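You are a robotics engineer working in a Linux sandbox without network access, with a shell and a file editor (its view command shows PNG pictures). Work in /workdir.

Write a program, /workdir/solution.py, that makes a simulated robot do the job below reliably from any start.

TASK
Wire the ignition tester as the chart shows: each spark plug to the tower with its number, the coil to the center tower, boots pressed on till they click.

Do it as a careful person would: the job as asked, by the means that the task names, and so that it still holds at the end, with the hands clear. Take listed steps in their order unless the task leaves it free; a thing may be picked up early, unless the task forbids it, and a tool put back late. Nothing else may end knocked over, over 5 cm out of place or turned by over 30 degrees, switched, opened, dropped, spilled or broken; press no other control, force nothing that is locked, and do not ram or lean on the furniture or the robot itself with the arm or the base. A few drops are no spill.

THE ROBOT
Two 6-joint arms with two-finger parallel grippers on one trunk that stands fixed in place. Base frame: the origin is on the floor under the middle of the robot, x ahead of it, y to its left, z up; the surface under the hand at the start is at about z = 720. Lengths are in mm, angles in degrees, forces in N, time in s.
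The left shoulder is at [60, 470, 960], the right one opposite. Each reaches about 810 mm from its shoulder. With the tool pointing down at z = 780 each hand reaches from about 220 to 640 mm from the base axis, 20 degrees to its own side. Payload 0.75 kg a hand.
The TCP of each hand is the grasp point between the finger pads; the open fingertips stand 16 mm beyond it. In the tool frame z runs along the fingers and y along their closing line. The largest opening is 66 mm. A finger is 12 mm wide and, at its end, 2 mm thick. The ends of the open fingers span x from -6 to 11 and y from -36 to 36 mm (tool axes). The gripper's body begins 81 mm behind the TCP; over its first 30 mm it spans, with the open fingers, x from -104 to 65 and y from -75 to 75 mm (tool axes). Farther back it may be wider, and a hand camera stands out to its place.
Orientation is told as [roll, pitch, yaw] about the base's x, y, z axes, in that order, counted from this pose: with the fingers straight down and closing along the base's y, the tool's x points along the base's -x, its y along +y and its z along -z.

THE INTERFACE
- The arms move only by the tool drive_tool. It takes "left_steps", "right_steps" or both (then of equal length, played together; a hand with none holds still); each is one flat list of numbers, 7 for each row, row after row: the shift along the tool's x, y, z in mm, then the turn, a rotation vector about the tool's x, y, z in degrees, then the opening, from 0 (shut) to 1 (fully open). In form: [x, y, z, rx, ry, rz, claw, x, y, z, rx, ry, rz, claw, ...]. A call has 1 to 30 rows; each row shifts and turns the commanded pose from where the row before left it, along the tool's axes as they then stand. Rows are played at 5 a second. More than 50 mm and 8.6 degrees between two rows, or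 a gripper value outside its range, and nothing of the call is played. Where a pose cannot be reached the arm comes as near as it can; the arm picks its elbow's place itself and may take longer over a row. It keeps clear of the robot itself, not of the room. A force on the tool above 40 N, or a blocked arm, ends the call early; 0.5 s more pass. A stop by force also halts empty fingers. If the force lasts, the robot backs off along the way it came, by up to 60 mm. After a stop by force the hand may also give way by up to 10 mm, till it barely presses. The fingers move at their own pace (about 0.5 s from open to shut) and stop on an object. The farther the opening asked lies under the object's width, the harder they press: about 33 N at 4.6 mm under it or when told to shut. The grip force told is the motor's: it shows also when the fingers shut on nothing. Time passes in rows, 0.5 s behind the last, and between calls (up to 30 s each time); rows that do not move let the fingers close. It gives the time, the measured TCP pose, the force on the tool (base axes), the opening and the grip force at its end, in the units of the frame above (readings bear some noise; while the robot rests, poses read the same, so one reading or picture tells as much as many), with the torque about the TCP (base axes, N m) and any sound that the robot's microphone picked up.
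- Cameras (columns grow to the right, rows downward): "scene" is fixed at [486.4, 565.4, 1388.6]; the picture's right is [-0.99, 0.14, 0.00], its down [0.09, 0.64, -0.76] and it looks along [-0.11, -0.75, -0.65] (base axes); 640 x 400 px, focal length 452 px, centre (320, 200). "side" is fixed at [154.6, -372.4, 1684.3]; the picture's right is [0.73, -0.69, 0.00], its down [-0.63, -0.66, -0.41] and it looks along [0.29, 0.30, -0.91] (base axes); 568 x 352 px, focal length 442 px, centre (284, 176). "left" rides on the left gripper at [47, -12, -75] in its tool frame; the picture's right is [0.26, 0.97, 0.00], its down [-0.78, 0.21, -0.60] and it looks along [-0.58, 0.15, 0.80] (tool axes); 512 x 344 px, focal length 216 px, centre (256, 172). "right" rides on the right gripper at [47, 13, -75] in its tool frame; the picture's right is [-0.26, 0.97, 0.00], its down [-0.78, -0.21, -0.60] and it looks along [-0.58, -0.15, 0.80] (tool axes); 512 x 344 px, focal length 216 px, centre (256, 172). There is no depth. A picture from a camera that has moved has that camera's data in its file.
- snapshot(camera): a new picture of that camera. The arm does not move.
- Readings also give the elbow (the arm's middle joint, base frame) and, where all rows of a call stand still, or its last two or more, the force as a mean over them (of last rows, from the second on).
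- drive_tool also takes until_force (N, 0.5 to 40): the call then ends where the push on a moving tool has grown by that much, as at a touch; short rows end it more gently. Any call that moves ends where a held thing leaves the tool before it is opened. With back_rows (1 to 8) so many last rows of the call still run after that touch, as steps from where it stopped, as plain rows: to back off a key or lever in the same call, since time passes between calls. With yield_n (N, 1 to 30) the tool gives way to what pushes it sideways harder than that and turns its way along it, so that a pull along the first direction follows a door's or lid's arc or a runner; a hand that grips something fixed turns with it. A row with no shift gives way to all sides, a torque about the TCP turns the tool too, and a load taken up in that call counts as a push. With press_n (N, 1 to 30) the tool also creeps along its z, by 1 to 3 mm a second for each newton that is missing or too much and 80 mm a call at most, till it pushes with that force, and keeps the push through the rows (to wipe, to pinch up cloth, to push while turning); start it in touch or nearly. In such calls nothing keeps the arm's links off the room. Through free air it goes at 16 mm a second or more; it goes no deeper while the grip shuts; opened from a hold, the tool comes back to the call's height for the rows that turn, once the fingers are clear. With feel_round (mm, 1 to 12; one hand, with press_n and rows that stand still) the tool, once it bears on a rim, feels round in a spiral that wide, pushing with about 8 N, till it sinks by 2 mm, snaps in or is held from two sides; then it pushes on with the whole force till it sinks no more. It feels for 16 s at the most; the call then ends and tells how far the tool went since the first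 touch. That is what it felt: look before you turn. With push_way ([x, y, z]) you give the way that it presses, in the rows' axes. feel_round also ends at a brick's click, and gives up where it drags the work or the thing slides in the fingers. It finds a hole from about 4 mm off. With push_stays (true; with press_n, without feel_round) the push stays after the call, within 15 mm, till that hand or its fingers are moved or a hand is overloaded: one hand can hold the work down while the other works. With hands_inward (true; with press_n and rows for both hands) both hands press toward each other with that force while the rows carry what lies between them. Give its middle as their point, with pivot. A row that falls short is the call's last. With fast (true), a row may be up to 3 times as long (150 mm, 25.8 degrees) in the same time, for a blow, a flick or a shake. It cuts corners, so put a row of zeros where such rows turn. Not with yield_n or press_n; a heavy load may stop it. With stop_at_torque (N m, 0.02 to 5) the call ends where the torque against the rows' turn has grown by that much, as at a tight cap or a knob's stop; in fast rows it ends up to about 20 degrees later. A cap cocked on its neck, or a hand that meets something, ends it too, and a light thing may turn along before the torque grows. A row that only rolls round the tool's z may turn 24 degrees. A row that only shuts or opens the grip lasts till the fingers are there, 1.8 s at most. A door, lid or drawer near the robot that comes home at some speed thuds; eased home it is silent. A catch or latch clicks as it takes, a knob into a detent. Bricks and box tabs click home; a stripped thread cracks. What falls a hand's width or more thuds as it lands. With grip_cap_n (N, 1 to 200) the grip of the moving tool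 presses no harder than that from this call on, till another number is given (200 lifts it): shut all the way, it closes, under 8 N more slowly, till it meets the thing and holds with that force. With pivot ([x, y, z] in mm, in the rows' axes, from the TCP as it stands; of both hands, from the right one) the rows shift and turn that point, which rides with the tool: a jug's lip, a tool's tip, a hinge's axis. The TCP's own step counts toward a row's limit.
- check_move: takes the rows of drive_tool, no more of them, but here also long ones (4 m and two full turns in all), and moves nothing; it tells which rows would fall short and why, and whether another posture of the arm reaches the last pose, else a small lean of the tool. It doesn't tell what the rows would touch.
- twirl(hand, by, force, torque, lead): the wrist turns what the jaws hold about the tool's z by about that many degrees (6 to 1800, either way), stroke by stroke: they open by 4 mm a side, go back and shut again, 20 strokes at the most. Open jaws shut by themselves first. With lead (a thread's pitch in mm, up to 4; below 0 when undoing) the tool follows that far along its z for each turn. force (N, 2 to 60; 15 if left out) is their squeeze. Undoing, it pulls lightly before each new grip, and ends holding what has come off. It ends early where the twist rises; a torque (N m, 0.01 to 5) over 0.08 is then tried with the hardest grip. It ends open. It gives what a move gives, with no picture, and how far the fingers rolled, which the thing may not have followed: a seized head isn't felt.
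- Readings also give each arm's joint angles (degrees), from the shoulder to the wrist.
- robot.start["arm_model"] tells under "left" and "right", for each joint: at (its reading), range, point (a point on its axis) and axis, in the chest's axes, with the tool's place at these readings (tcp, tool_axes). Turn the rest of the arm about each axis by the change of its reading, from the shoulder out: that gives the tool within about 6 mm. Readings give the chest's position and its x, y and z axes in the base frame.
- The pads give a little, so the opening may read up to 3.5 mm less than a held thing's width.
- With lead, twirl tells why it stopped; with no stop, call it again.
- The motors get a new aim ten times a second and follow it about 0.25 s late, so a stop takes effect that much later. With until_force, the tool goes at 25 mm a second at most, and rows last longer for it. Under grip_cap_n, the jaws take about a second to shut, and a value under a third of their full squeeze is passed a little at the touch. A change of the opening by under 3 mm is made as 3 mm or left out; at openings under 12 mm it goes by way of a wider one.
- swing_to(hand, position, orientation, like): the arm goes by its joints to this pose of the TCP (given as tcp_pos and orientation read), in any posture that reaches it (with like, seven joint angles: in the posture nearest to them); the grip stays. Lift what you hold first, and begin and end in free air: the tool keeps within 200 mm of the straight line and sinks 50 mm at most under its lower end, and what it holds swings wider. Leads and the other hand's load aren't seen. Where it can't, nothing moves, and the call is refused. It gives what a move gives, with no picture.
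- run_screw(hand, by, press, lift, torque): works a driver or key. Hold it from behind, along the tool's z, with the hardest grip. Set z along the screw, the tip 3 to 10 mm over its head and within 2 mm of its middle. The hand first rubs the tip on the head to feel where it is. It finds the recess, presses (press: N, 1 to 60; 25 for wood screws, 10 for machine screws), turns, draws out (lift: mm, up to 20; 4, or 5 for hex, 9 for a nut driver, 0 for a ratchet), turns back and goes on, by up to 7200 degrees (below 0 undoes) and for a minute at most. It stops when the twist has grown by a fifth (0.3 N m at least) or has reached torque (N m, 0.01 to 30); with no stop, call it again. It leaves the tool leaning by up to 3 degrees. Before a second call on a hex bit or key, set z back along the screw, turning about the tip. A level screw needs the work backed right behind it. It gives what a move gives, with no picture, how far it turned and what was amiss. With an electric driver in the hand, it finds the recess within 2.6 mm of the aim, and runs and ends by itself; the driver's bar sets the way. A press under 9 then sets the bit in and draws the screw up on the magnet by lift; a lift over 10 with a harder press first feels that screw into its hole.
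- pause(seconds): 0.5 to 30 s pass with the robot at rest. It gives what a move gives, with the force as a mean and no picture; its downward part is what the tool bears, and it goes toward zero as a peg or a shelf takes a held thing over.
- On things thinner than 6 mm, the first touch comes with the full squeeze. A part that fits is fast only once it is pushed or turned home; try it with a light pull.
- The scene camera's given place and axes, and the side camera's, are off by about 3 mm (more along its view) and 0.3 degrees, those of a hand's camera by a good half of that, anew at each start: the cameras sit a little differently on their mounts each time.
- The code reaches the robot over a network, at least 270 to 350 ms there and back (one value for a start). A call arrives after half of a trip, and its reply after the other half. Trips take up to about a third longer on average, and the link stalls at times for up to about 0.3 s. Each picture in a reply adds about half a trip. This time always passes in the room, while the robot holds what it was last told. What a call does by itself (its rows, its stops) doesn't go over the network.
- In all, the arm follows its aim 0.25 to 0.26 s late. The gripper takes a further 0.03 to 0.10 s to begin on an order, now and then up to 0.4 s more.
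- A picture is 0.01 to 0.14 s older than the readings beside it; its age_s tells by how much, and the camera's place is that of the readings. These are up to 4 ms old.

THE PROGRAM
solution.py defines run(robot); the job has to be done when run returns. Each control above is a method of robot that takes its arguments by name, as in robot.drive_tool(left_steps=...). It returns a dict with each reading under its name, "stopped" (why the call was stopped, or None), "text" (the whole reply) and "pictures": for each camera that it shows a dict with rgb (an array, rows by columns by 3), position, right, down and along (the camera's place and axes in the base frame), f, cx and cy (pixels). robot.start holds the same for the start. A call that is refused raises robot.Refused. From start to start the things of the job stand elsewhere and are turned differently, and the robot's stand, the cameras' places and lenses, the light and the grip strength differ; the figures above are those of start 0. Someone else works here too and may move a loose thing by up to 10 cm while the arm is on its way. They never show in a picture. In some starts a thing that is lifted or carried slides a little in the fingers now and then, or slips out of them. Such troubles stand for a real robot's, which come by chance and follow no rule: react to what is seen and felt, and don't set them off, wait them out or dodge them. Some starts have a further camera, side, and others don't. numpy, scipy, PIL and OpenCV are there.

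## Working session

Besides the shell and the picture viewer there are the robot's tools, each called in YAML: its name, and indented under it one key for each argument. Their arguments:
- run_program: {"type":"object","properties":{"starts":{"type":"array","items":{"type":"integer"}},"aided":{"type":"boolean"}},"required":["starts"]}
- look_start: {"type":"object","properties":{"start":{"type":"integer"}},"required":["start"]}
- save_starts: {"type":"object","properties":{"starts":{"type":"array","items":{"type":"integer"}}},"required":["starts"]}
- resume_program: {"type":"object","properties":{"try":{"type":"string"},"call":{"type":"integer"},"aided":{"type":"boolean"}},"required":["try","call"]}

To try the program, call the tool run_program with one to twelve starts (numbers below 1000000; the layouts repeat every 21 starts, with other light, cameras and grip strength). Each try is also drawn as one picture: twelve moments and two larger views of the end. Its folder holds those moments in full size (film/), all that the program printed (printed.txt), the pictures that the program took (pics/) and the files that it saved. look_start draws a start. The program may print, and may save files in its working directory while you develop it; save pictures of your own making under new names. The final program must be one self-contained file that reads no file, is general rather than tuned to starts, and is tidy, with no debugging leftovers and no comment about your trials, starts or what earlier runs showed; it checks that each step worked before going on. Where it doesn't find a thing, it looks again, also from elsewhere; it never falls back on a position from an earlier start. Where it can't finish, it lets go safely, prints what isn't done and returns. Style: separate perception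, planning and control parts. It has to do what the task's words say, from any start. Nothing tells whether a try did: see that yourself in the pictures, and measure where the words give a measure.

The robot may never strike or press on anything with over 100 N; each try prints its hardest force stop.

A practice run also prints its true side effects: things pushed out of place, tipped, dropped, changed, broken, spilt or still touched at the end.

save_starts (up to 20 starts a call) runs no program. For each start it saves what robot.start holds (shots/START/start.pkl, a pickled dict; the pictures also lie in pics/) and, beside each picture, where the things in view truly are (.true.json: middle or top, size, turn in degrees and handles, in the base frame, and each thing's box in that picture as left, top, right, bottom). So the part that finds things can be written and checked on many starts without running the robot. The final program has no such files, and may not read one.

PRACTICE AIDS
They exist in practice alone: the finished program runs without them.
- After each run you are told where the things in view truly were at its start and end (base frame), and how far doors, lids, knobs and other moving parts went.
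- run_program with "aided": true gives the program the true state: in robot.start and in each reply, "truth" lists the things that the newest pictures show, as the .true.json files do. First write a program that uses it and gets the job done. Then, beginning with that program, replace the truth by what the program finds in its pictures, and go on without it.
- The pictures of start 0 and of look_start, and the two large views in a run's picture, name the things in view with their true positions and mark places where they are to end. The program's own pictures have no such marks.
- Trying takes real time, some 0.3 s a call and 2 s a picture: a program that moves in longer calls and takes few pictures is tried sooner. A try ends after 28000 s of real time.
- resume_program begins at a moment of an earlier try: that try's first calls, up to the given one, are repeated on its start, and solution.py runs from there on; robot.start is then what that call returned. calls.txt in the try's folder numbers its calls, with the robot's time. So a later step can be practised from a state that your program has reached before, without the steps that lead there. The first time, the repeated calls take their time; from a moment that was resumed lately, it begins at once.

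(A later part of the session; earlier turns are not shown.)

```bash
cd /workdir && ls && wc -l src/*.py && cat build.py
```

```text
__pycache__
ana1.pkl
ana1.py
ana2.py
ba0.py
build.py
dev.py
devlog.py
dump.py
exp10.py
exp12.py
fit.pkl
fitmodel.py
init_poses.pkl
model0.py
mont.py
pics
rect.py
runs
sdata.py
shots
solution.py
src
start0
t1.py
t10.py
t11.py
t12.py
t13.py
t14.py
t15.py
t16.py
t17.py
t18.py
t19.py
t2.py
t20.py
t21.py
t22.py
t3.py
t4.py
t5.py
t6.py
t7.py
t8.py
t9.py
v
xlib.py
xrig.py
zoom.py
   87 src/a_geom.py
   49 src/b_shapes.py
   73 src/c_models.py
  208 src/d_vision.py
  300 src/e_survey.py
   75 src/k_arm.py
   68 src/l_calib.py
  326 src/m_plan.py
  178 src/p_control.py
  112 src/q_press.py
  323 src/t_task.py
 1799 total
import glob,re,sys
final='final' in sys.argv
out=[]
for f in sorted(glob.glob('/workdir/src/*.py')):
    ls=[l for l in open(f).read().split('\n') if not (l.endswith('# DEV') and (final or re.match(r'from [a-z]_\w+ import \*',l)))]
    out.append('\n'.join(ls).strip('\n'))
open('/workdir/solution.py','w').write('\n\n\n'.join(out)+'\n')
```

```bash
cd /workdir && cat src/a_geom.py src/b_shapes.py src/c_models.py
```

```text
import copy
import functools

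import cv2
import numpy as np
from scipy.spatial.transform import Rotation
import sys; sys.path.insert(0, '/workdir'); from devlog import note, keep  # DEV

# ----------------------------------------------------------------------------
# Geometry. Poses are 4 x 4 matrices, lengths are in mm, angles in degrees.
# ----------------------------------------------------------------------------

EX, EY, EZ = np.eye(3)
TOOL_DOWN = np.diag([-1.0, 1.0, -1.0])


def unit(v):
    v = np.asarray(v, float)
    return v / (np.linalg.norm(v, axis=-1, keepdims=True) + 1e-12)


def norm(v):
    return np.linalg.norm(v, axis=-1)


def turn(vector):
    """Rotation matrix of a rotation vector."""
    return cv2.Rodrigues(np.radians(np.asarray(vector, float)))[0]


def turn_about(axis, angles):
    """Rotation matrices about the x, y or z axis (0, 1 or 2)."""
    cos, sin = np.cos(np.radians(angles)), np.sin(np.radians(angles))
    i, j = (axis + 1) % 3, (axis + 2) % 3
    result = np.zeros(np.shape(angles) + (3, 3))
    result[..., axis, axis] = 1
    result[..., i, i], result[..., i, j], result[..., j, i], result[..., j, j] = cos, -sin, sin, cos
    return result


def turn_vector(matrix):
    return Rotation.from_matrix(matrix).as_rotvec(degrees=True)


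def angle_between(a, b):
    return np.degrees(np.arccos(np.clip(np.sum(unit(a) * unit(b), -1), -1, 1)))


def wrap(angle):
    return (angle + 180.0) % 360.0 - 180.0


def bearing(angle):
    return np.array([np.cos(np.radians(angle)), np.sin(np.radians(angle)), 0.0])


def pose(rotation=np.eye(3), position=(0, 0, 0)):
    result = np.zeros(np.shape(rotation)[:-2] + (4, 4))
    result[..., :3, :3], result[..., :3, 3], result[..., 3, 3] = rotation, position, 1
    return result


def invert(frame):
    return pose(frame[:3, :3].T, -frame[:3, :3].T @ frame[:3, 3])


def apply(frame, points):
    return np.asarray(points, float) @ frame[:3, :3].T + frame[:3, 3]


def shifted(frame, shift):
    return pose(frame[:3, :3], frame[:3, 3] + shift)


def nudged(frame, step):
    """The frame shifted by step[:3] and turned about its origin by step[3:], in the outer axes."""
    return pose(turn(step[3:]) @ frame[:3, :3], frame[:3, 3] + step[:3])


def difference(start, end):
    """The step for which nudged(start, step) is end."""
    return np.r_[end[:3, 3] - start[:3, 3], turn_vector(end[:3, :3] @ start[:3, :3].T)]


def tool_pose(position, orientation):
    """The pose of a tool from its place and its roll, pitch and yaw."""
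    return pose(Rotation.from_euler("xyz", orientation, degrees=True).as_matrix() @ TOOL_DOWN, position)
from a_geom import *  # DEV


class Part:
    """A convex solid between two rings of corners, with the look of its surface."""

    def __init__(self, low, high, look):
        self.look, self.sides = look, len(low)
        self.corners = np.vstack([low, high]).astype(float)
        low, high = self.corners[:self.sides], self.corners[self.sides:]
        i = np.arange(self.sides)
        j, n = np.roll(i, -1), self.sides
        normals = unit(np.vstack([np.cross(high[j] - low[i], high[i] - low[j]),
                                  np.cross(low[n // 3] - low[0], low[2 * n // 3] - low[0]),
                                  np.cross(high[n // 3] - high[0], high[2 * n // 3] - high[0])]))
        anchors = np.vstack([low, low[0], high[0]])
        self.normals = normals * np.sign(np.sum((anchors - self.corners.mean(0)) * normals, 1))[:, None]
        self.offsets = (self.corners @ self.normals.T).max(0)
        self.edges = np.r_[np.c_[i, j], np.c_[i + n, j + n], np.c_[j, j + n]]
        self.faces = np.r_[np.c_[i, 0 * i + n], np.c_[i, 0 * i + n + 1], np.c_[i, j]]
        self.sharp = np.sum(self.normals[self.faces[:, 0]] * self.normals[self.faces[:, 1]], 1) < 0.3

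    def placed(self, frame, look=None):
        corners = apply(frame, self.corners)
        return Part(corners[:self.sides], corners[self.sides:], look or self.look)

    def depth_along(self, eye, rays):
        """Where the rays from the eye enter the solid; infinite where they miss it."""
        slope = rays @ self.normals.T
        t = (self.offsets - self.normals @ eye) / np.where(np.abs(slope) < 1e-9, 1e-9, slope)
        enter = np.where(slope < 0, t, 0.0).max(1)
        return np.where(enter < np.where(slope >= 0, t, np.inf).min(1), enter, np.inf)

    def distance(self, points):
        """Distance from the solid; a little too small beside its edges, negative inside."""
        return (points @ self.normals.T - self.offsets).max(-1)


def box(xs, ys, zs, look):
    ring = np.array([[xs[0], ys[0]], [xs[1], ys[0]], [xs[1], ys[1]], [xs[0], ys[1]]])
    return Part(np.c_[ring, [zs[0]] * 4], np.c_[ring, [zs[1]] * 4], look)


def lathe(centre, profile, look, sides=20):
    """The solids of a profile of (height, radius) pairs turned about an upright axis."""
    angles = np.arange(sides) * 2 * np.pi / sides
    circle = np.c_[np.cos(angles), np.sin(angles)] * 2 / (1 + np.cos(np.pi / sides))
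    rings = [np.c_[np.add(centre, circle * radius), [height] * sides] for height, radius in profile]
    return [Part(a, b, look) for a, b in zip(rings, rings[1:]) if a[0, 2] != b[0, 2]]
from b_shapes import *  # DEV

# The bench frame has its origin on the table under the middle of the distributor cap,
# x toward the chart, y toward the coil and z up.

FIRING_ORDER = "15426378"
TOWER_TIP, PLUG_TIP = 136.0, 83.0
POST_TIPS = {"tower " + name: np.r_[-44 * bearing(45 * k)[:2], TOWER_TIP] for k, name in enumerate(FIRING_ORDER)}
POST_TIPS["center tower"] = np.array([0.0, 0.0, TOWER_TIP])
POST_TIPS.update({f"plug {k + 1}": np.array([0.0, -129.5 - 50 * k, PLUG_TIP]) for k in range(4)})
COIL_MOUTH = np.array([0.0, 150.0, 119.0])
PLATE_TOP = 6.0

BOOT_LENGTH, BOOT_RADIUS, CABLE_RADIUS = 52.0, 9.0, 4.0
BOOT_PROFILE = [(0.5, 8.87), (37, 8.87), (BOOT_LENGTH, 5.0)]


def boot_frame(mouth, way):
    """The frame of a boot: its origin is the middle of its mouth, and its z runs back toward the cable."""
    z = -unit(way)
    x = unit(np.cross(EX if abs(z[0]) < 0.9 else EY, z))
    return pose(np.stack([x, np.cross(z, x), z], 1), mouth)


def boot_parts(frame=np.eye(4), look="dark"):
    return [part.placed(frame) for part in lathe((0, 0), BOOT_PROFILE, look)]


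def tester_parts():
    parts = [box((-55, 69.5), (-334, 205), (0, PLATE_TOP), "plate"),
             box((-30, 15), (-306, -102), (PLATE_TOP, 40.6), "block")]
    parts += lathe((0, 0), [(68.8, 58.8), (103, 56.2), (108, 50.4)], "red", 40)
    parts += lathe((0, 0), [(PLATE_TOP, 30), (62, 45), (62, 58), (68.8, 58)], "screen")
    parts += lathe(COIL_MOUTH[:2], [(PLATE_TOP, 27), (110.6, 27)], "coil", 24)
    for name, (x, y, z) in POST_TIPS.items():
        if "plug" in name:
            parts.append(box((-30.3, -30), (y - 11, y + 11), (12, 36.3), "label"))
            parts += lathe((x, y), [(40.6, 8.4), (49, 8.4), (49, 7.4), (55, 7.4)], "steel", 12)
            parts += lathe((x, y), [(55, 5.5), (62.5, 5.5), (62.5, 5), (75.3, 5), (77.3, 3.8)], "china", 12)
        else:
            parts += lathe((x, y), [(108, 8.4), (115, 7.4), (115, 4.9), (130, 4.9)], "red", 12)
        parts += lathe((x, y), [(z - 6, 3.25), (z - 1.2, 3.25), (z, 2)], "steel", 12)
    return parts + boot_parts(boot_frame(COIL_MOUTH, -EZ))


def finger_parts(opening, look="screen"):
    """The two fingers in the tool frame."""
    parts = []
    for side in (-1, 1):
        place = lambda ring: np.array(ring, float) * [1, side, 1] + [0, side * opening / 2, 0]
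        parts.append(Part(place([[9, 0, 17.5], [9, 2.5, 17.5], [2, 2.5, 12.5], [2, 0, 12.5]]),
                          place([[24.5, 3, -52], [24.5, 36, -52], [-22, 36, -62], [-22, 0, -62]]), look))
        knuckle = [[26 + 7 * np.cos(a), 0, -53 + 7 * np.sin(a)] for a in np.arange(10) * np.pi / 5]
        parts.append(Part(place(np.add(knuckle, [0, 4, 0])), place(np.add(knuckle, [0, 37, 0])), look))
        parts.append(Part(place([[26, 3, -55], [26, 39, -55], [-22, 39, -58], [-22, 0, -58]]),
                          place([[12, 0, -73], [12, 39, -73], [-22, 39, -73], [-22, 0, -73]]), look))
    return parts


def wrist_parts(look="screen"):
    """The gripper behind its fingers, in the tool frame: rail, camera, motor and the bracket on its back."""
    return [box((-23, 23), (-75, 75), (-102, -72), look), box((23, 62), (-25, 25), (-90, -68), look),
            box((-40, 26), (-27, 27), (-200, -102), look), box((-114, -40), (-23, 23), (-134, -90), look)]


def rod(start, end, radius, look="screen"):
    frame = boot_frame(start, np.subtract(start, end))
    return lathe((0, 0), [(0, radius), (norm(np.subtract(end, start)), radius)], look, 8)[0].placed(frame)


def pad_parts(opening):
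    return [box((-6, 6), sorted((side * opening / 2, side * (opening / 2 + 2.5))), (-10, 16), "screen")
            for side in (-1, 1)]
```

```bash
cd /workdir && cat src/m_plan.py src/p_control.py
```

```text
from e_survey import *  # DEV
from l_calib import *  # DEV

SEATED_DEPTH = 23.0
GRIP_FROM_MOUTH = 32.0
STANDOFF = 32.0


def grasp_pose(point, way, side, lean, beyond):
    """The tool that takes a rod at the point from the given side, with its camera toward the rod's way.

    The fingers lean away from that way by the angle lean, and the rod lies some mm beyond the TCP.
    """
    cos, sin = bearing(lean)[:2]
    x, z = sin * way - cos * side, cos * way + sin * side
    return pose(np.stack([x, np.cross(z, x), z], 1), point - beyond * side)


def nominal_hold(lean, beyond=8.0):
    """A boot's frame in the tool frame after a grasp as planned."""
    return invert(grasp_pose(EZ * GRIP_FROM_MOUTH, -EZ, EX, lean, beyond)) @ boot_frame(np.zeros(3), -EZ)


def seat_pose(held, tip, heading, height, back=0.0):
    """The tool that holds the boot upright, its mouth at the height over the tip, pointing along the heading."""
    way, ahead = -held[:3, 2], bearing(heading)
    side = unit(np.cross(way, EY))
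    axes = np.stack([-EZ, np.cross(ahead, -EZ), ahead], 1) @ np.stack([way, np.cross(side, way), side])
    return pose(axes, tip + EZ * height - ahead * back - axes @ held[:3, 3])


def seated_boot(post, colour):
    """A boot on its post, with the stub of cable that rises from it."""
    mouth = COIL_MOUTH if post == "coil" else POST_TIPS[post] - EZ * SEATED_DEPTH
    boot = Boot(mouth, -EZ, colour, post=post)
    boot.path = boot.tail + np.outer(np.arange(0, 70, 8), EZ)
    return boot


def beads(start, end, radius):
    """Spheres (x, y, z, radius) along a line."""
    count = int(norm(np.subtract(end, start)) / (0.8 * radius)) + 2
    return np.c_[np.linspace(start, end, count), [radius] * count]


class Body:
    """The gripper, and the boot in it, in the tool frame."""

    def __init__(self, opening, held=None, tips=True):
        fingers = finger_parts(opening) + pad_parts(opening)
        parts = wrist_parts() + [part for part in fingers if tips or part.corners[:, 2].max() < 0]
        if held is not None:
            parts.append(rod(held[:3, 3], apply(held, EZ * BOOT_LENGTH), BOOT_RADIUS))
        self.normals = np.vstack([part.normals for part in parts])
        self.offsets = np.concatenate([part.offsets for part in parts])
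        self.firsts = np.cumsum([0] + [len(part.normals) for part in parts[:-1]])
        skin = np.vstack([np.linspace(*part.corners[edge], int(norm(np.subtract(*part.corners[edge])) / 28) + 2)
                          for part in parts for edge in part.edges])
        self.skin = skin[np.unique(np.round(skin / 4), axis=0, return_index=True)[1]]

    @staticmethod
    @functools.lru_cache(maxsize=None)
    def bare(opening, tips=True):
        return Body(opening, tips=tips)

    def distance(self, points):
        return np.maximum.reduceat(points @ self.normals.T - self.offsets, self.firsts, axis=-1).min(-1)


class Obstacles:
    """What an arm must keep clear of, and the leads, which it should disturb little."""

    LIMB_RADIUS = 38.0

    def __init__(self, origin, boots, other_arm, carried=None, wanted=None):
        self.to_base = invert(origin)
        pins, soft = [other_arm], [np.zeros((0, 5))]
        for name, tip in POST_TIPS.items():
            pins += [beads(tip - EZ * 20, tip - EZ * 4, 5), beads(tip - EZ * 36, tip - EZ * 28, 8)]
        weighted = lambda spheres, weight: np.c_[spheres, np.broadcast_to(weight, len(spheres))]
        for k, boot in enumerate(boots):
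            spheres = beads(boot.mouth - 6 * boot.way, boot.tail + 14 * boot.way, BOOT_RADIUS)
            if boot.post:
                pins += [spheres, beads(boot.tail + 7 * boot.way, boot.tail + 3 * boot.way, 6.5)]
            elif boot is not carried and boot is not wanted:
                soft.append(weighted(spheres, 1.5))
            lead = (boot, boot.mate)
            if boot.mate not in boots[:k] and (carried is None or carried not in lead):
                own = wanted is not None and wanted in lead
                soft.append(weighted(np.c_[boot.path, [CABLE_RADIUS] * len(boot.path)], 0.4 if own else 1.0))
        self.pins, self.soft = np.vstack(pins), np.vstack(soft)

    def solid_distance(self, points):
        """Distance to the table, the tester's bulk, the robot's platform and the zones of other things."""
        x, y, z = np.moveaxis(points, -1, 0)
        most = lambda *values: np.max(np.broadcast_arrays(*values), 0)
        slab = lambda xs, ys, top: most(xs[0] - x, x - xs[1], ys[0] - y, y - ys[1], z - top)
        drum = lambda centre, radius, top: most(np.hypot(x - centre[0], y - centre[1]) - radius, z - top)
        in_base = apply(self.to_base, points)
        return np.min([z, slab((-55, 70), (-334, 205), PLATE_TOP), slab((-31, 15), (-306, -102), 41),
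                       drum((0, 0), 59, 108), drum(COIL_MOUTH, 28, 119), drum((55, -65), 30, 92),
                       most(85 + 0.3 * z - x, z - 320), most(y + 440, z - 185, -140 - x),
                       most(335 - y, z - 200, -140 - x), most(in_base[..., 0] - 165, in_base[..., 2] - 836)], 0)

    def check(self, body, tools, limbs, margin):
        """For each posture the least clearance of hard things, and how far it gets within the margin of leads."""
        axes, places = tools[:, :3, :3], tools[:, None, :3, 3]
        forearm = limbs[:, 2:] + np.linspace(0, 1, 7)[:, None] * (limbs[:, 1:2] - limbs[:, 2:])
        hard = np.minimum(self.solid_distance(body.skin @ axes.transpose(0, 2, 1) + places).min(1),
                          self.solid_distance(forearm).min(1) - self.LIMB_RADIUS)

        def gaps(spheres):
            local = (spheres[:, :3] - places) @ axes
            result = np.maximum(np.abs(local - [-26, 0, -90]) - [90, 76, 112], 0).max(-1) - spheres[:, 3]
            near = result < 30
            result[near] = body.distance(local[near]) - np.broadcast_to(spheres[:, 3], near.shape)[near]
            apart = np.sum(forearm ** 2, -1)[..., None] - 2 * forearm @ spheres[:, :3].T
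            apart = np.sqrt(np.maximum(apart.min(1) + np.sum(spheres[:, :3] ** 2, 1), 0))
            return np.minimum(result, apart - spheres[:, 3] - self.LIMB_RADIUS)

        soft = np.maximum(np.reshape(margin, (-1, 1)) - gaps(self.soft), 0) @ self.soft[:, 4]
        return np.minimum(hard, gaps(self.pins).min(1)), soft

    def in_jaws(self, tool, opening):
        """How much of other leads would be pinched as well."""
        local = apply(invert(tool), self.soft[:, :3])
        within = np.all(np.abs(local - [1, 0, -2]) < np.add([7, opening / 2, 18], self.soft[:, 3:4] - 1), 1)
        return np.sum(within & (self.soft[:, 4] >= 1))


class Choice:
    """A planned action and its cost."""

    def __init__(self, cost, **details):
        self.cost = cost
        self.__dict__.update(details)


def cheapest(choices):
    return min((choice for choice in choices if choice is not None), key=lambda choice: choice.cost, default=None)


class Planner:
    """Plans grasps, seatings and paths for one arm."""

    JOINT_ROOM = 5.0
    CLEARANCE = 24.0
    LEASH = 345.0
    LEANS = (48, 54, 60, 66)

    def __init__(self, calibration, obstacles, joints):
        self.calibration, self.obstacles, self.joints = calibration, obstacles, joints
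        self.random = np.random.default_rng(int(np.abs(joints).sum() * 100))

    def _chains(self, tools):
        """The runs of postures that go through these poses without a flip of the wrist."""
        for first in self.calibration.postures(tools[0], self.JOINT_ROOM):
            chain = [first]
            for tool in tools[1:]:
                posture = self.calibration.posture(tool, chain[-1], self.JOINT_ROOM)
                if posture is None or np.abs(posture - chain[-1]).max() > 50:
                    break
                chain.append(posture)
            else:
                yield np.array(chain)

    def _judge(self, tools, body, margin):
        """The best run of postures through the poses: its strain as the cost, its clearances, its touch on leads."""
        options = []
        for chain in self._chains(tools):
            placed, limbs = self.calibration.skeleton(chain)
            span, bend = norm(limbs[:, 2] - limbs[:, 0]).max(), np.abs(chain[:, 4]).min()
            if span < 600:
                strain = 0.2 * max(0, span - 570) + 0.08 * max(0, 35 - bend) + 0.3 * max(0, 10 - bend)
                strain += 0.004 * np.abs(chain[0] - self.joints)[3:].sum()
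                options.append(Choice(strain, chain=chain, placed=placed, limbs=limbs))
        best = cheapest(options)
        if best is not None:
            best.hard, best.soft = self.obstacles.check(body, best.placed, best.limbs, margin)
        return best

    def seating(self, held, post):
        """The best heading from which to press the held boot onto the post."""
        tip, body, options = POST_TIPS[post], Body.bare(25.0), []
        reach = tip - apply(self.calibration.origin(), self.calibration.model.shoulder)
        for heading in np.degrees(np.arctan2(reach[1], reach[0])) + np.arange(-96, 97, 6):
            tools = [seat_pose(held, tip, heading, height) for height in (30, 0, -SEATED_DEPTH - 1)]
            found = self._judge(tools + [tools[-1] @ pose(position=-40 * EZ)], body, 6.0)
            if found is not None and found.hard.min() > 0.5:
                cost = found.cost + 0.8 * max(0, 8 - found.hard.min()) + 0.015 * found.soft.sum()
                options.append(Choice(cost, heading=heading, posture=found.chain[0]))
        return cheapest(options)

    def grasp_tool(self, point, way, lean, roll, skew, opening, thickness):
        """A grasp that goes as deep as the ground allows, or None if that is too shallow."""
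        side = turn(way * roll) @ unit(np.cross(way, np.cross(-EZ + 0.01 * EX, way)))
        way = turn(side * skew) @ way
        pads = np.vstack([part.corners for part in pad_parts(opening)])
        beyond = np.arange(6.0, 16.1 - thickness / 4, 0.5)
        places = apply(grasp_pose(point, way, side, lean, 0), pads) - beyond[:, None, None] * side
        beyond = beyond[self.obstacles.solid_distance(places).min(1) > 0.3]
        if len(beyond):
            cost = 0.8 * max(0, beyond[0] - 17.5 + thickness / 2) + 0.1 * abs(skew)
            return Choice(cost, tool=grasp_pose(point, way, side, lean, beyond[0]), point=point, way=way, side=side,
                          lean=lean, roll=roll, skew=skew, opening=opening, thickness=thickness, beyond=beyond[0])

    def grasp(self, point, way, lean, thickness=2 * BOOT_RADIUS):
        """The best way to take a boot or a cable at this point."""
        if point[2] < 19:
            turns = [(roll, skew) for roll in (0, -5, 5, -10, 10) for skew in (0, -14, 14)]
        else:
            turns = [(roll, 0) for roll in range(-120, 121, 12)]
        best = None
        for spare, penalty in ((14, 0.0), (8, 1.2), (22, 1.5)):
            body, trunk = Body.bare(thickness + spare), Body.bare(thickness + spare, False)
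            for roll, skew in turns:
                plan = self.grasp_tool(point, way, lean, roll, skew, thickness + spare, thickness)
                if plan is None or best is not None and plan.cost + penalty > best.cost:
                    continue
                found = self._judge([shifted(plan.tool, -plan.side * back) for back in (STANDOFF, 14, 0)], body, 2.0)
                if found is None or found.hard.min() < 0 or found.hard[:2].min() < 3:
                    continue
                room = self.obstacles.check(trunk, found.placed, found.limbs, 0.0)[0].min()
                plan.cost += penalty + 0.5 * found.cost + 0.6 * max(0, 10 - room) + 0.12 * found.soft.sum()
                plan.cost += 5 * self.obstacles.in_jaws(plan.tool, plan.opening)
                plan.posture = found.chain[0]
                best = cheapest([best, plan])
        return best

    def transfers(self, boots, post):
        """For each of the boots the best grasp from which this arm can also seat it, if there is one."""
        seatings = {lean: self.seating(nominal_hold(lean), post) for lean in self.LEANS}
        plans = []
        for boot in boots:
            options = []
            for lean, seating in seatings.items():
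                grasp = seating and self.grasp(boot.mouth - GRIP_FROM_MOUTH * boot.way, boot.way, lean)
                if grasp:
                    options.append(Choice(grasp.cost + seating.cost, boot=boot, grasp=grasp, seating=seating))
            plans.append(cheapest(options))
        return plans

    def handles(self, boot):
        """Grasps on a boot or on its cable by which the boot can be moved; each knows how far off it is."""
        spots = [(boot.mouth - GRIP_FROM_MOUTH * boot.way, boot.way, 2 * BOOT_RADIUS, 6.0)]
        for k in (3, 6, 10, 15, 21):
            if k + 2 < len(boot.path):
                point, way = boot.path[k - 1:k + 2].mean(0), unit(boot.path[k - 2] - boot.path[k + 2])
                if point[2] < 9 and abs(way[2]) < 0.2:
                    point[2], way = CABLE_RADIUS, unit(way * [1, 1, 0])
                spots.append((point, way, 2 * CABLE_RADIUS, BOOT_LENGTH / 2 + k * Survey.STRIDE))
        found = []
        for point, way, thickness, distance in spots:
            for sign in (1, -1):
                grasp = cheapest(self.grasp(point, sign * way, lean, thickness) for lean in (60, 85))
                if grasp:
                    grasp.cost += 0.035 * distance
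                    grasp.sign, grasp.distance = sign, distance
                    found.append(grasp)
        return sorted(found, key=lambda grasp: grasp.cost)

    def landings(self, grasp, boot, others, count=260):
        """Places in front of the tester where the boot can be laid down with this grasp, the best first."""
        mate, found = boot.mate, []
        for _ in range(count):
            target = self.random.uniform([-180, -330, BOOT_RADIUS], [-105, 200, BOOT_RADIUS])
            away = target - (mate.middle if mate else boot.middle - 400 * boot.way)
            flat = turn(EZ * self.random.normal(0, 15)) @ unit(away * [1, 1, 0])
            way = unit(flat - EZ * self.random.uniform(0, 0.7 if mate and mate.post else 0.2))
            side = turn(way * self.random.uniform(-55, 55)) @ unit(np.cross(way, np.cross(-EZ, way)))
            point = target - way * grasp.distance + EZ * (14 - 26 * way[2])
            tool = grasp_pose(point, grasp.sign * way, side, grasp.lean, grasp.beyond)
            low, high = (190, 290) if mate and mate.post else (380, 700)
            cost = 0.05 * max(0, low - norm(away)) + 0.2 * max(0, norm(away) - high)
            cost += 0.012 * norm(turn_vector(tool[:3, :3] @ grasp.tool[:3, :3].T)) + 0.004 * norm(target - boot.middle)
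            cost += sum(0.1 * max(0, 70 - norm(other.middle - target)) for other in others + [boot])
            cost += 0.15 * max(0, 25 - norm(self.obstacles.soft[:, :3] - target).min(initial=25))
            stance = self.stance(tool, Body.bare(grasp.opening), 3.0)
            if stance:
                landed = Boot(target + flat * BOOT_LENGTH / 2, flat, boot.colour)
                found.append(Choice(cost + 0.5 * stance.cost, tool=tool, posture=stance.posture, landed=landed))
        return sorted(found, key=lambda landing: landing.cost)

    def stance(self, tool, body, clearance=15.0):
        """The posture for a pose in free air, if there is room for it."""
        found = self._judge([tool], body, 8.0)
        if found is not None and found.hard[0] > clearance:
            return Choice(found.cost + 0.1 * found.soft[0], tool=tool, posture=found.chain[0])

    def _path_cost(self, nodes, body, anchor):
        legs = [np.linspace(a, b, int(np.max(np.abs(b - a) / [2.2, 2.2, 2.2, 6, 5, 7])) + 2)[1:]
                for a, b in zip(nodes, nodes[1:])]
        tools, limbs = self.calibration.skeleton(np.vstack([nodes[0]] + legs))
        strides = np.r_[0, norm(np.diff(tools[:, :3, 3], axis=0)) + 60 * norm(np.diff(tools[:, :3, 1], axis=0))]
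        gone = np.cumsum(strides)
        left = gone[-1] - gone
        hard, soft = self.obstacles.check(body, tools, limbs, np.minimum(14, 2 + 0.2 * np.minimum(gone, left)))
        wanted = np.minimum(self.CLEARANCE, np.minimum(hard[0] + 0.3 * gone, hard[-1] + 0.3 * left) - 2)
        short = np.maximum(wanted - hard, 0)
        clear = np.all(hard > np.minimum(0.4 * wanted, wanted - 2))
        if anchor is not None:
            leash = norm(tools[:, :3, 3] - anchor)
            over = np.maximum(leash - max(self.LEASH, leash[0] + 8, leash[-1] + 8), 0)
            short, clear = short + over, clear and over.max() < 20
        trouble = (0.02 * short + 0.003 * soft) @ strides + (0 if clear else 200)
        return Choice(trouble + 0.004 * gone[-1], trouble=trouble, clear=clear, nodes=nodes)

    def path(self, goal, body, anchor=None):
        """Postures from the present one to the goal, or None. A held lead stays within reach of its anchor."""
        start, model = self.joints, self.calibration.model
        best = self._path_cost([start, goal], body, anchor)
        for attempt in range(220):
            if best.trouble < 0.3 + 0.01 * attempt or best.clear and attempt >= 110:
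                break
            if attempt % 3 < 2 or len(best.nodes) == 2 or attempt < 24:
                lift = self.random.uniform([-130, -60, -10], [10, 60, 170]) * self.random.uniform(0.3, 1.2)
                shares = self.random.uniform([0, 0.7], [0.3, 1]) if attempt % 2 else self.random.uniform(0, 1, 1)
                mixed = [start + (goal - start) * share for share in shares]
                vias = [self.calibration.posture(shifted(self.calibration.tool(q), lift + self.random.normal(0, 20, 3)),
                                                 q, self.JOINT_ROOM) for q in mixed]
            else:
                vias = [q + self.random.normal(0, [3, 4, 5, 8, 8, 10]) for q in best.nodes[1:-1]]
            if all(q is not None and model.room(q) > self.JOINT_ROOM for q in vias):
                best = cheapest([best, self._path_cost([start, *vias, goal], body, anchor)])
        note("path", len(best.nodes), attempt, round(best.trouble, 1), best.clear)  # DEV
        return best.nodes[1:] if best.clear else None
from m_plan import *  # DEV


class Setback(Exception):
    """A step did not work; the job goes on from a new look."""


class Hand:
    """Drives one arm. Tool poses and forces are in the bench frame."""

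    STIFFNESS = np.array([1.0, 3.7, 4.2, 0.85, 2.3, 0.6])
    PLAY = np.array([0.38, 1.4, 0.75, 0.45, 0.42, 0.3]) / 2
    WIDEST = 66.0

    def __init__(self, rig, side):
        self.rig, self.side = rig, side
        self.model = ArmModel(rig.robot.start, side)
        self.aim = self.told_tool
        self.told_mount = invert(self.aim) @ rig.picture(side).told
        self.calibration = Calibration(self.model, np.eye(4), self.told_mount)
        self.opening, self.slack, self.held = self.width, np.zeros(6), None
        self.clicked = False

    def reading(self, name):
        return self.rig.readings[f"{self.side}_{name}"]

    @property
    def width(self):
        return self.reading("grip_width")

    @property
    def told_tool(self):
        return tool_pose(self.reading("tcp_pos"), self.reading("orientation"))

    @property
    def joints(self):
        """The joint readings, sharpened by the reading of the tool's pose."""
        joints = np.array(self.reading("joint angles"))[self.model.REAL_JOINTS]
        weights = 1 / np.array([0.4] * 3 + [0.06] * 3)
        rows = self.model.jacobian(joints) * weights[:, None]
        misfit = difference(self.model.forward(joints), self.told_tool) * weights
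        return joints + np.linalg.solve(rows.T @ rows + np.eye(6) / 0.05 ** 2, rows.T @ misfit)

    @property
    def tool(self):
        return self.calibration.tool(self.joints)

    @property
    def force(self):
        told = self.rig.readings.get(f"{self.side}_mean force", self.reading("force"))
        return self.calibration.origin()[:3, :3] @ told

    @property
    def aimed_joints(self):
        found = self.model.nearest(self.aim, self.joints, -5)
        return self.joints if found is None else found

    def play(self, aims, **options):
        """Send commanded poses (base frame) as rows. False if the arm was stopped or fell short."""
        for first in range(0, len(aims), 30):
            rows = []
            for aim in aims[first:first + 30]:
                step, self.aim = invert(self.aim) @ aim, aim
                rows += [*step[:3, 3], *turn_vector(step[:3, :3]), min(1.0, self.opening / self.WIDEST)]
            reply = self.rig.robot.drive_tool(**{f"{self.side}_steps": [float(v) for v in rows]}, **options)
            self.rig.readings = reply
            self.clicked |= "snap" in reply["text"] or "click" in reply["text"]
            extra = [l for l in reply["text"].split("\n") if not l.startswith(("t:", "left_", "right_", "chest", "stops so far", self.side + " joints allow"))]  # DEV
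            sys.modules["devlog"].T[0] = reply["t"]  # DEV
            if extra: note("   !", extra)  # DEV
            if "measured one" in reply["text"] or "short by" in reply["text"]:
                self.aim, self.slack = self.told_tool, np.zeros(6)
                return False
        return True

    def follow(self, postures, pace=1.0, rest=1, **options):
        """Move through the postures on straight lines in joint space."""
        aims, last, before = [], self.aimed_joints, self.joints
        for posture in postures:
            count = max(1, int(np.ceil(np.abs(posture - last).max() / (11 * pace))))
            while True:
                leg = [aims[-1] if aims else self.aim]
                leg += [self.model.forward(last + (posture - last) * k / count) for k in range(1, count + 1)]
                steps = np.array([difference(a, b) for a, b in zip(leg, leg[1:])])
                if norm(steps[:, :3]).max() < 40 * pace and norm(steps[:, 3:]).max() < 8 * pace or count > 200:
                    break
                count += 1
            aims, before, last = aims + leg[1:], last, posture
        done = self.play(aims + aims[-1:] * rest, **options)
        if done:
            self.slack = np.clip(self.slack + (last - before), -self.PLAY, self.PLAY)
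        return done

    def step(self, step, push=np.zeros(3), free=True, rows=2, pace=30.0, **options):
        """Move the tool by a small step and add a force to its push.

        In free air each joint's command first crosses what is left of its friction band.
        """
        to_base, joints = self.calibration.origin()[:3, :3].T, self.joints
        jacobian, weights = self.model.jacobian(joints), np.array([1, 1, 1, 2, 2, 2.0])
        weighted = jacobian * weights[:, None]
        wish = np.r_[to_base @ step[:3], to_base @ step[3:]] * weights
        change = np.linalg.solve(weighted.T @ weighted + 0.02 * np.eye(6), weighted.T @ wish)
        if free:
            matters = np.clip(np.abs(change) * norm(weighted.T) / 0.3, 0, 1)
            change += (np.sign(change) * self.PLAY - self.slack) * 0.8 * matters
        load = np.degrees(jacobian[:3].T @ (to_base @ push)) / 1000 / self.STIFFNESS
        aimed = self.aimed_joints
        count = int(np.ceil(max(norm((jacobian @ (change + load))[:3]) / pace, np.abs(change + load).max() / 4, 1e-3)))
        aims = [self.model.forward(aimed + (change + load) * k / count) for k in range(1, count + 1)]
        done = self.play(aims + aims[-1:] * (rows - 1), **options)
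        if done:
            self.slack = np.clip(self.slack + change - (self.joints - joints), -self.PLAY, self.PLAY)
        return done

    def grip(self, opening):
        self.opening = opening
        return self.play([self.aim] * 3)

    def look(self):
        """A picture of the hand's camera, placed on the bench."""
        picture = self.rig.picture(self.side)
        blinds = finger_parts(self.width)
        if self.held is not None:
            blinds += [part.placed(self.held) for part in lathe((0, 0), [(-3, 12), (55, 12)], "screen")]
        self.calibration.observe(picture, self.joints, self.rig.landmarks(), blinds)
        picture.mount = self.calibration.mount()
        picture.tool = picture.camera @ invert(picture.mount)
        note("look", self.side, picture.placed, picture.fit.quality, picture.fit.count, picture.fit.x @ picture.fit.x)  # DEV
        return picture

    def glide(self, tool, **options):
        """Go to a near pose on a straight line."""
        start = self.tool
        step = difference(start, tool)
        count = int(max(norm(step[:3]) / 30, norm(step[3:]) / 10)) + 1
        postures = [self.joints]
        for k in range(1, count + 1):
            postures.append(self.calibration.posture(nudged(start, step * k / count), postures[-1], 2.0))
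            if postures[-1] is None or np.abs(postures[-1] - postures[-2]).max() > 70:
                postures.pop()
                break
        sag = np.clip(self.aimed_joints - postures[0] - self.slack, -1.5, 1.5)
        done = len(postures) > 1 and self.follow([q + sag for q in postures[1:]], 0.6, **options)
        return done and len(postures) > count

    def spheres(self):
        """The arm as an obstacle for the other one."""
        tool, (shoulder, elbow, wrist) = self.calibration.skeleton(self.joints)
        return np.vstack([beads(shoulder, elbow, 75), beads(elbow, wrist, 50), beads(wrist, tool[:3, 3], 45),
                          np.r_[apply(tool, [-20, 0, -90]), 105]])

    def solids(self):
        """The arm as it hides things from other cameras."""
        tool, (shoulder, elbow, wrist) = self.calibration.skeleton(self.joints)
        hand = [part.placed(tool) for part in finger_parts(self.width) + wrist_parts()]
        return hand + [rod(shoulder, elbow, 70), rod(elbow, wrist, 45)]


class Rig:
    """The robot with its last readings, and the boots that are seated so far."""

    def __init__(self, robot):
        self.robot, self.readings = robot, robot.start
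        self.fixed_cameras = [name for name in ("scene", "side") if name in robot.start["pictures"]]
        self.seated = {"coil": seated_boot("coil", "blue")}
        self.tester = tester_parts()
        self.hands = [Hand(self, "right"), Hand(self, "left")]

    def picture(self, camera):
        return Picture(self.robot.snapshot(camera=camera)["pictures"][camera])

    def landmarks(self):
        boots = [boot for boot in self.seated.values() if boot.post != "coil"]
        return self.tester + [part for boot in boots for part in boot_parts(boot_frame(boot.mouth, boot.way))]

    def other(self, hand):
        return self.hands[1 - self.hands.index(hand)]
```

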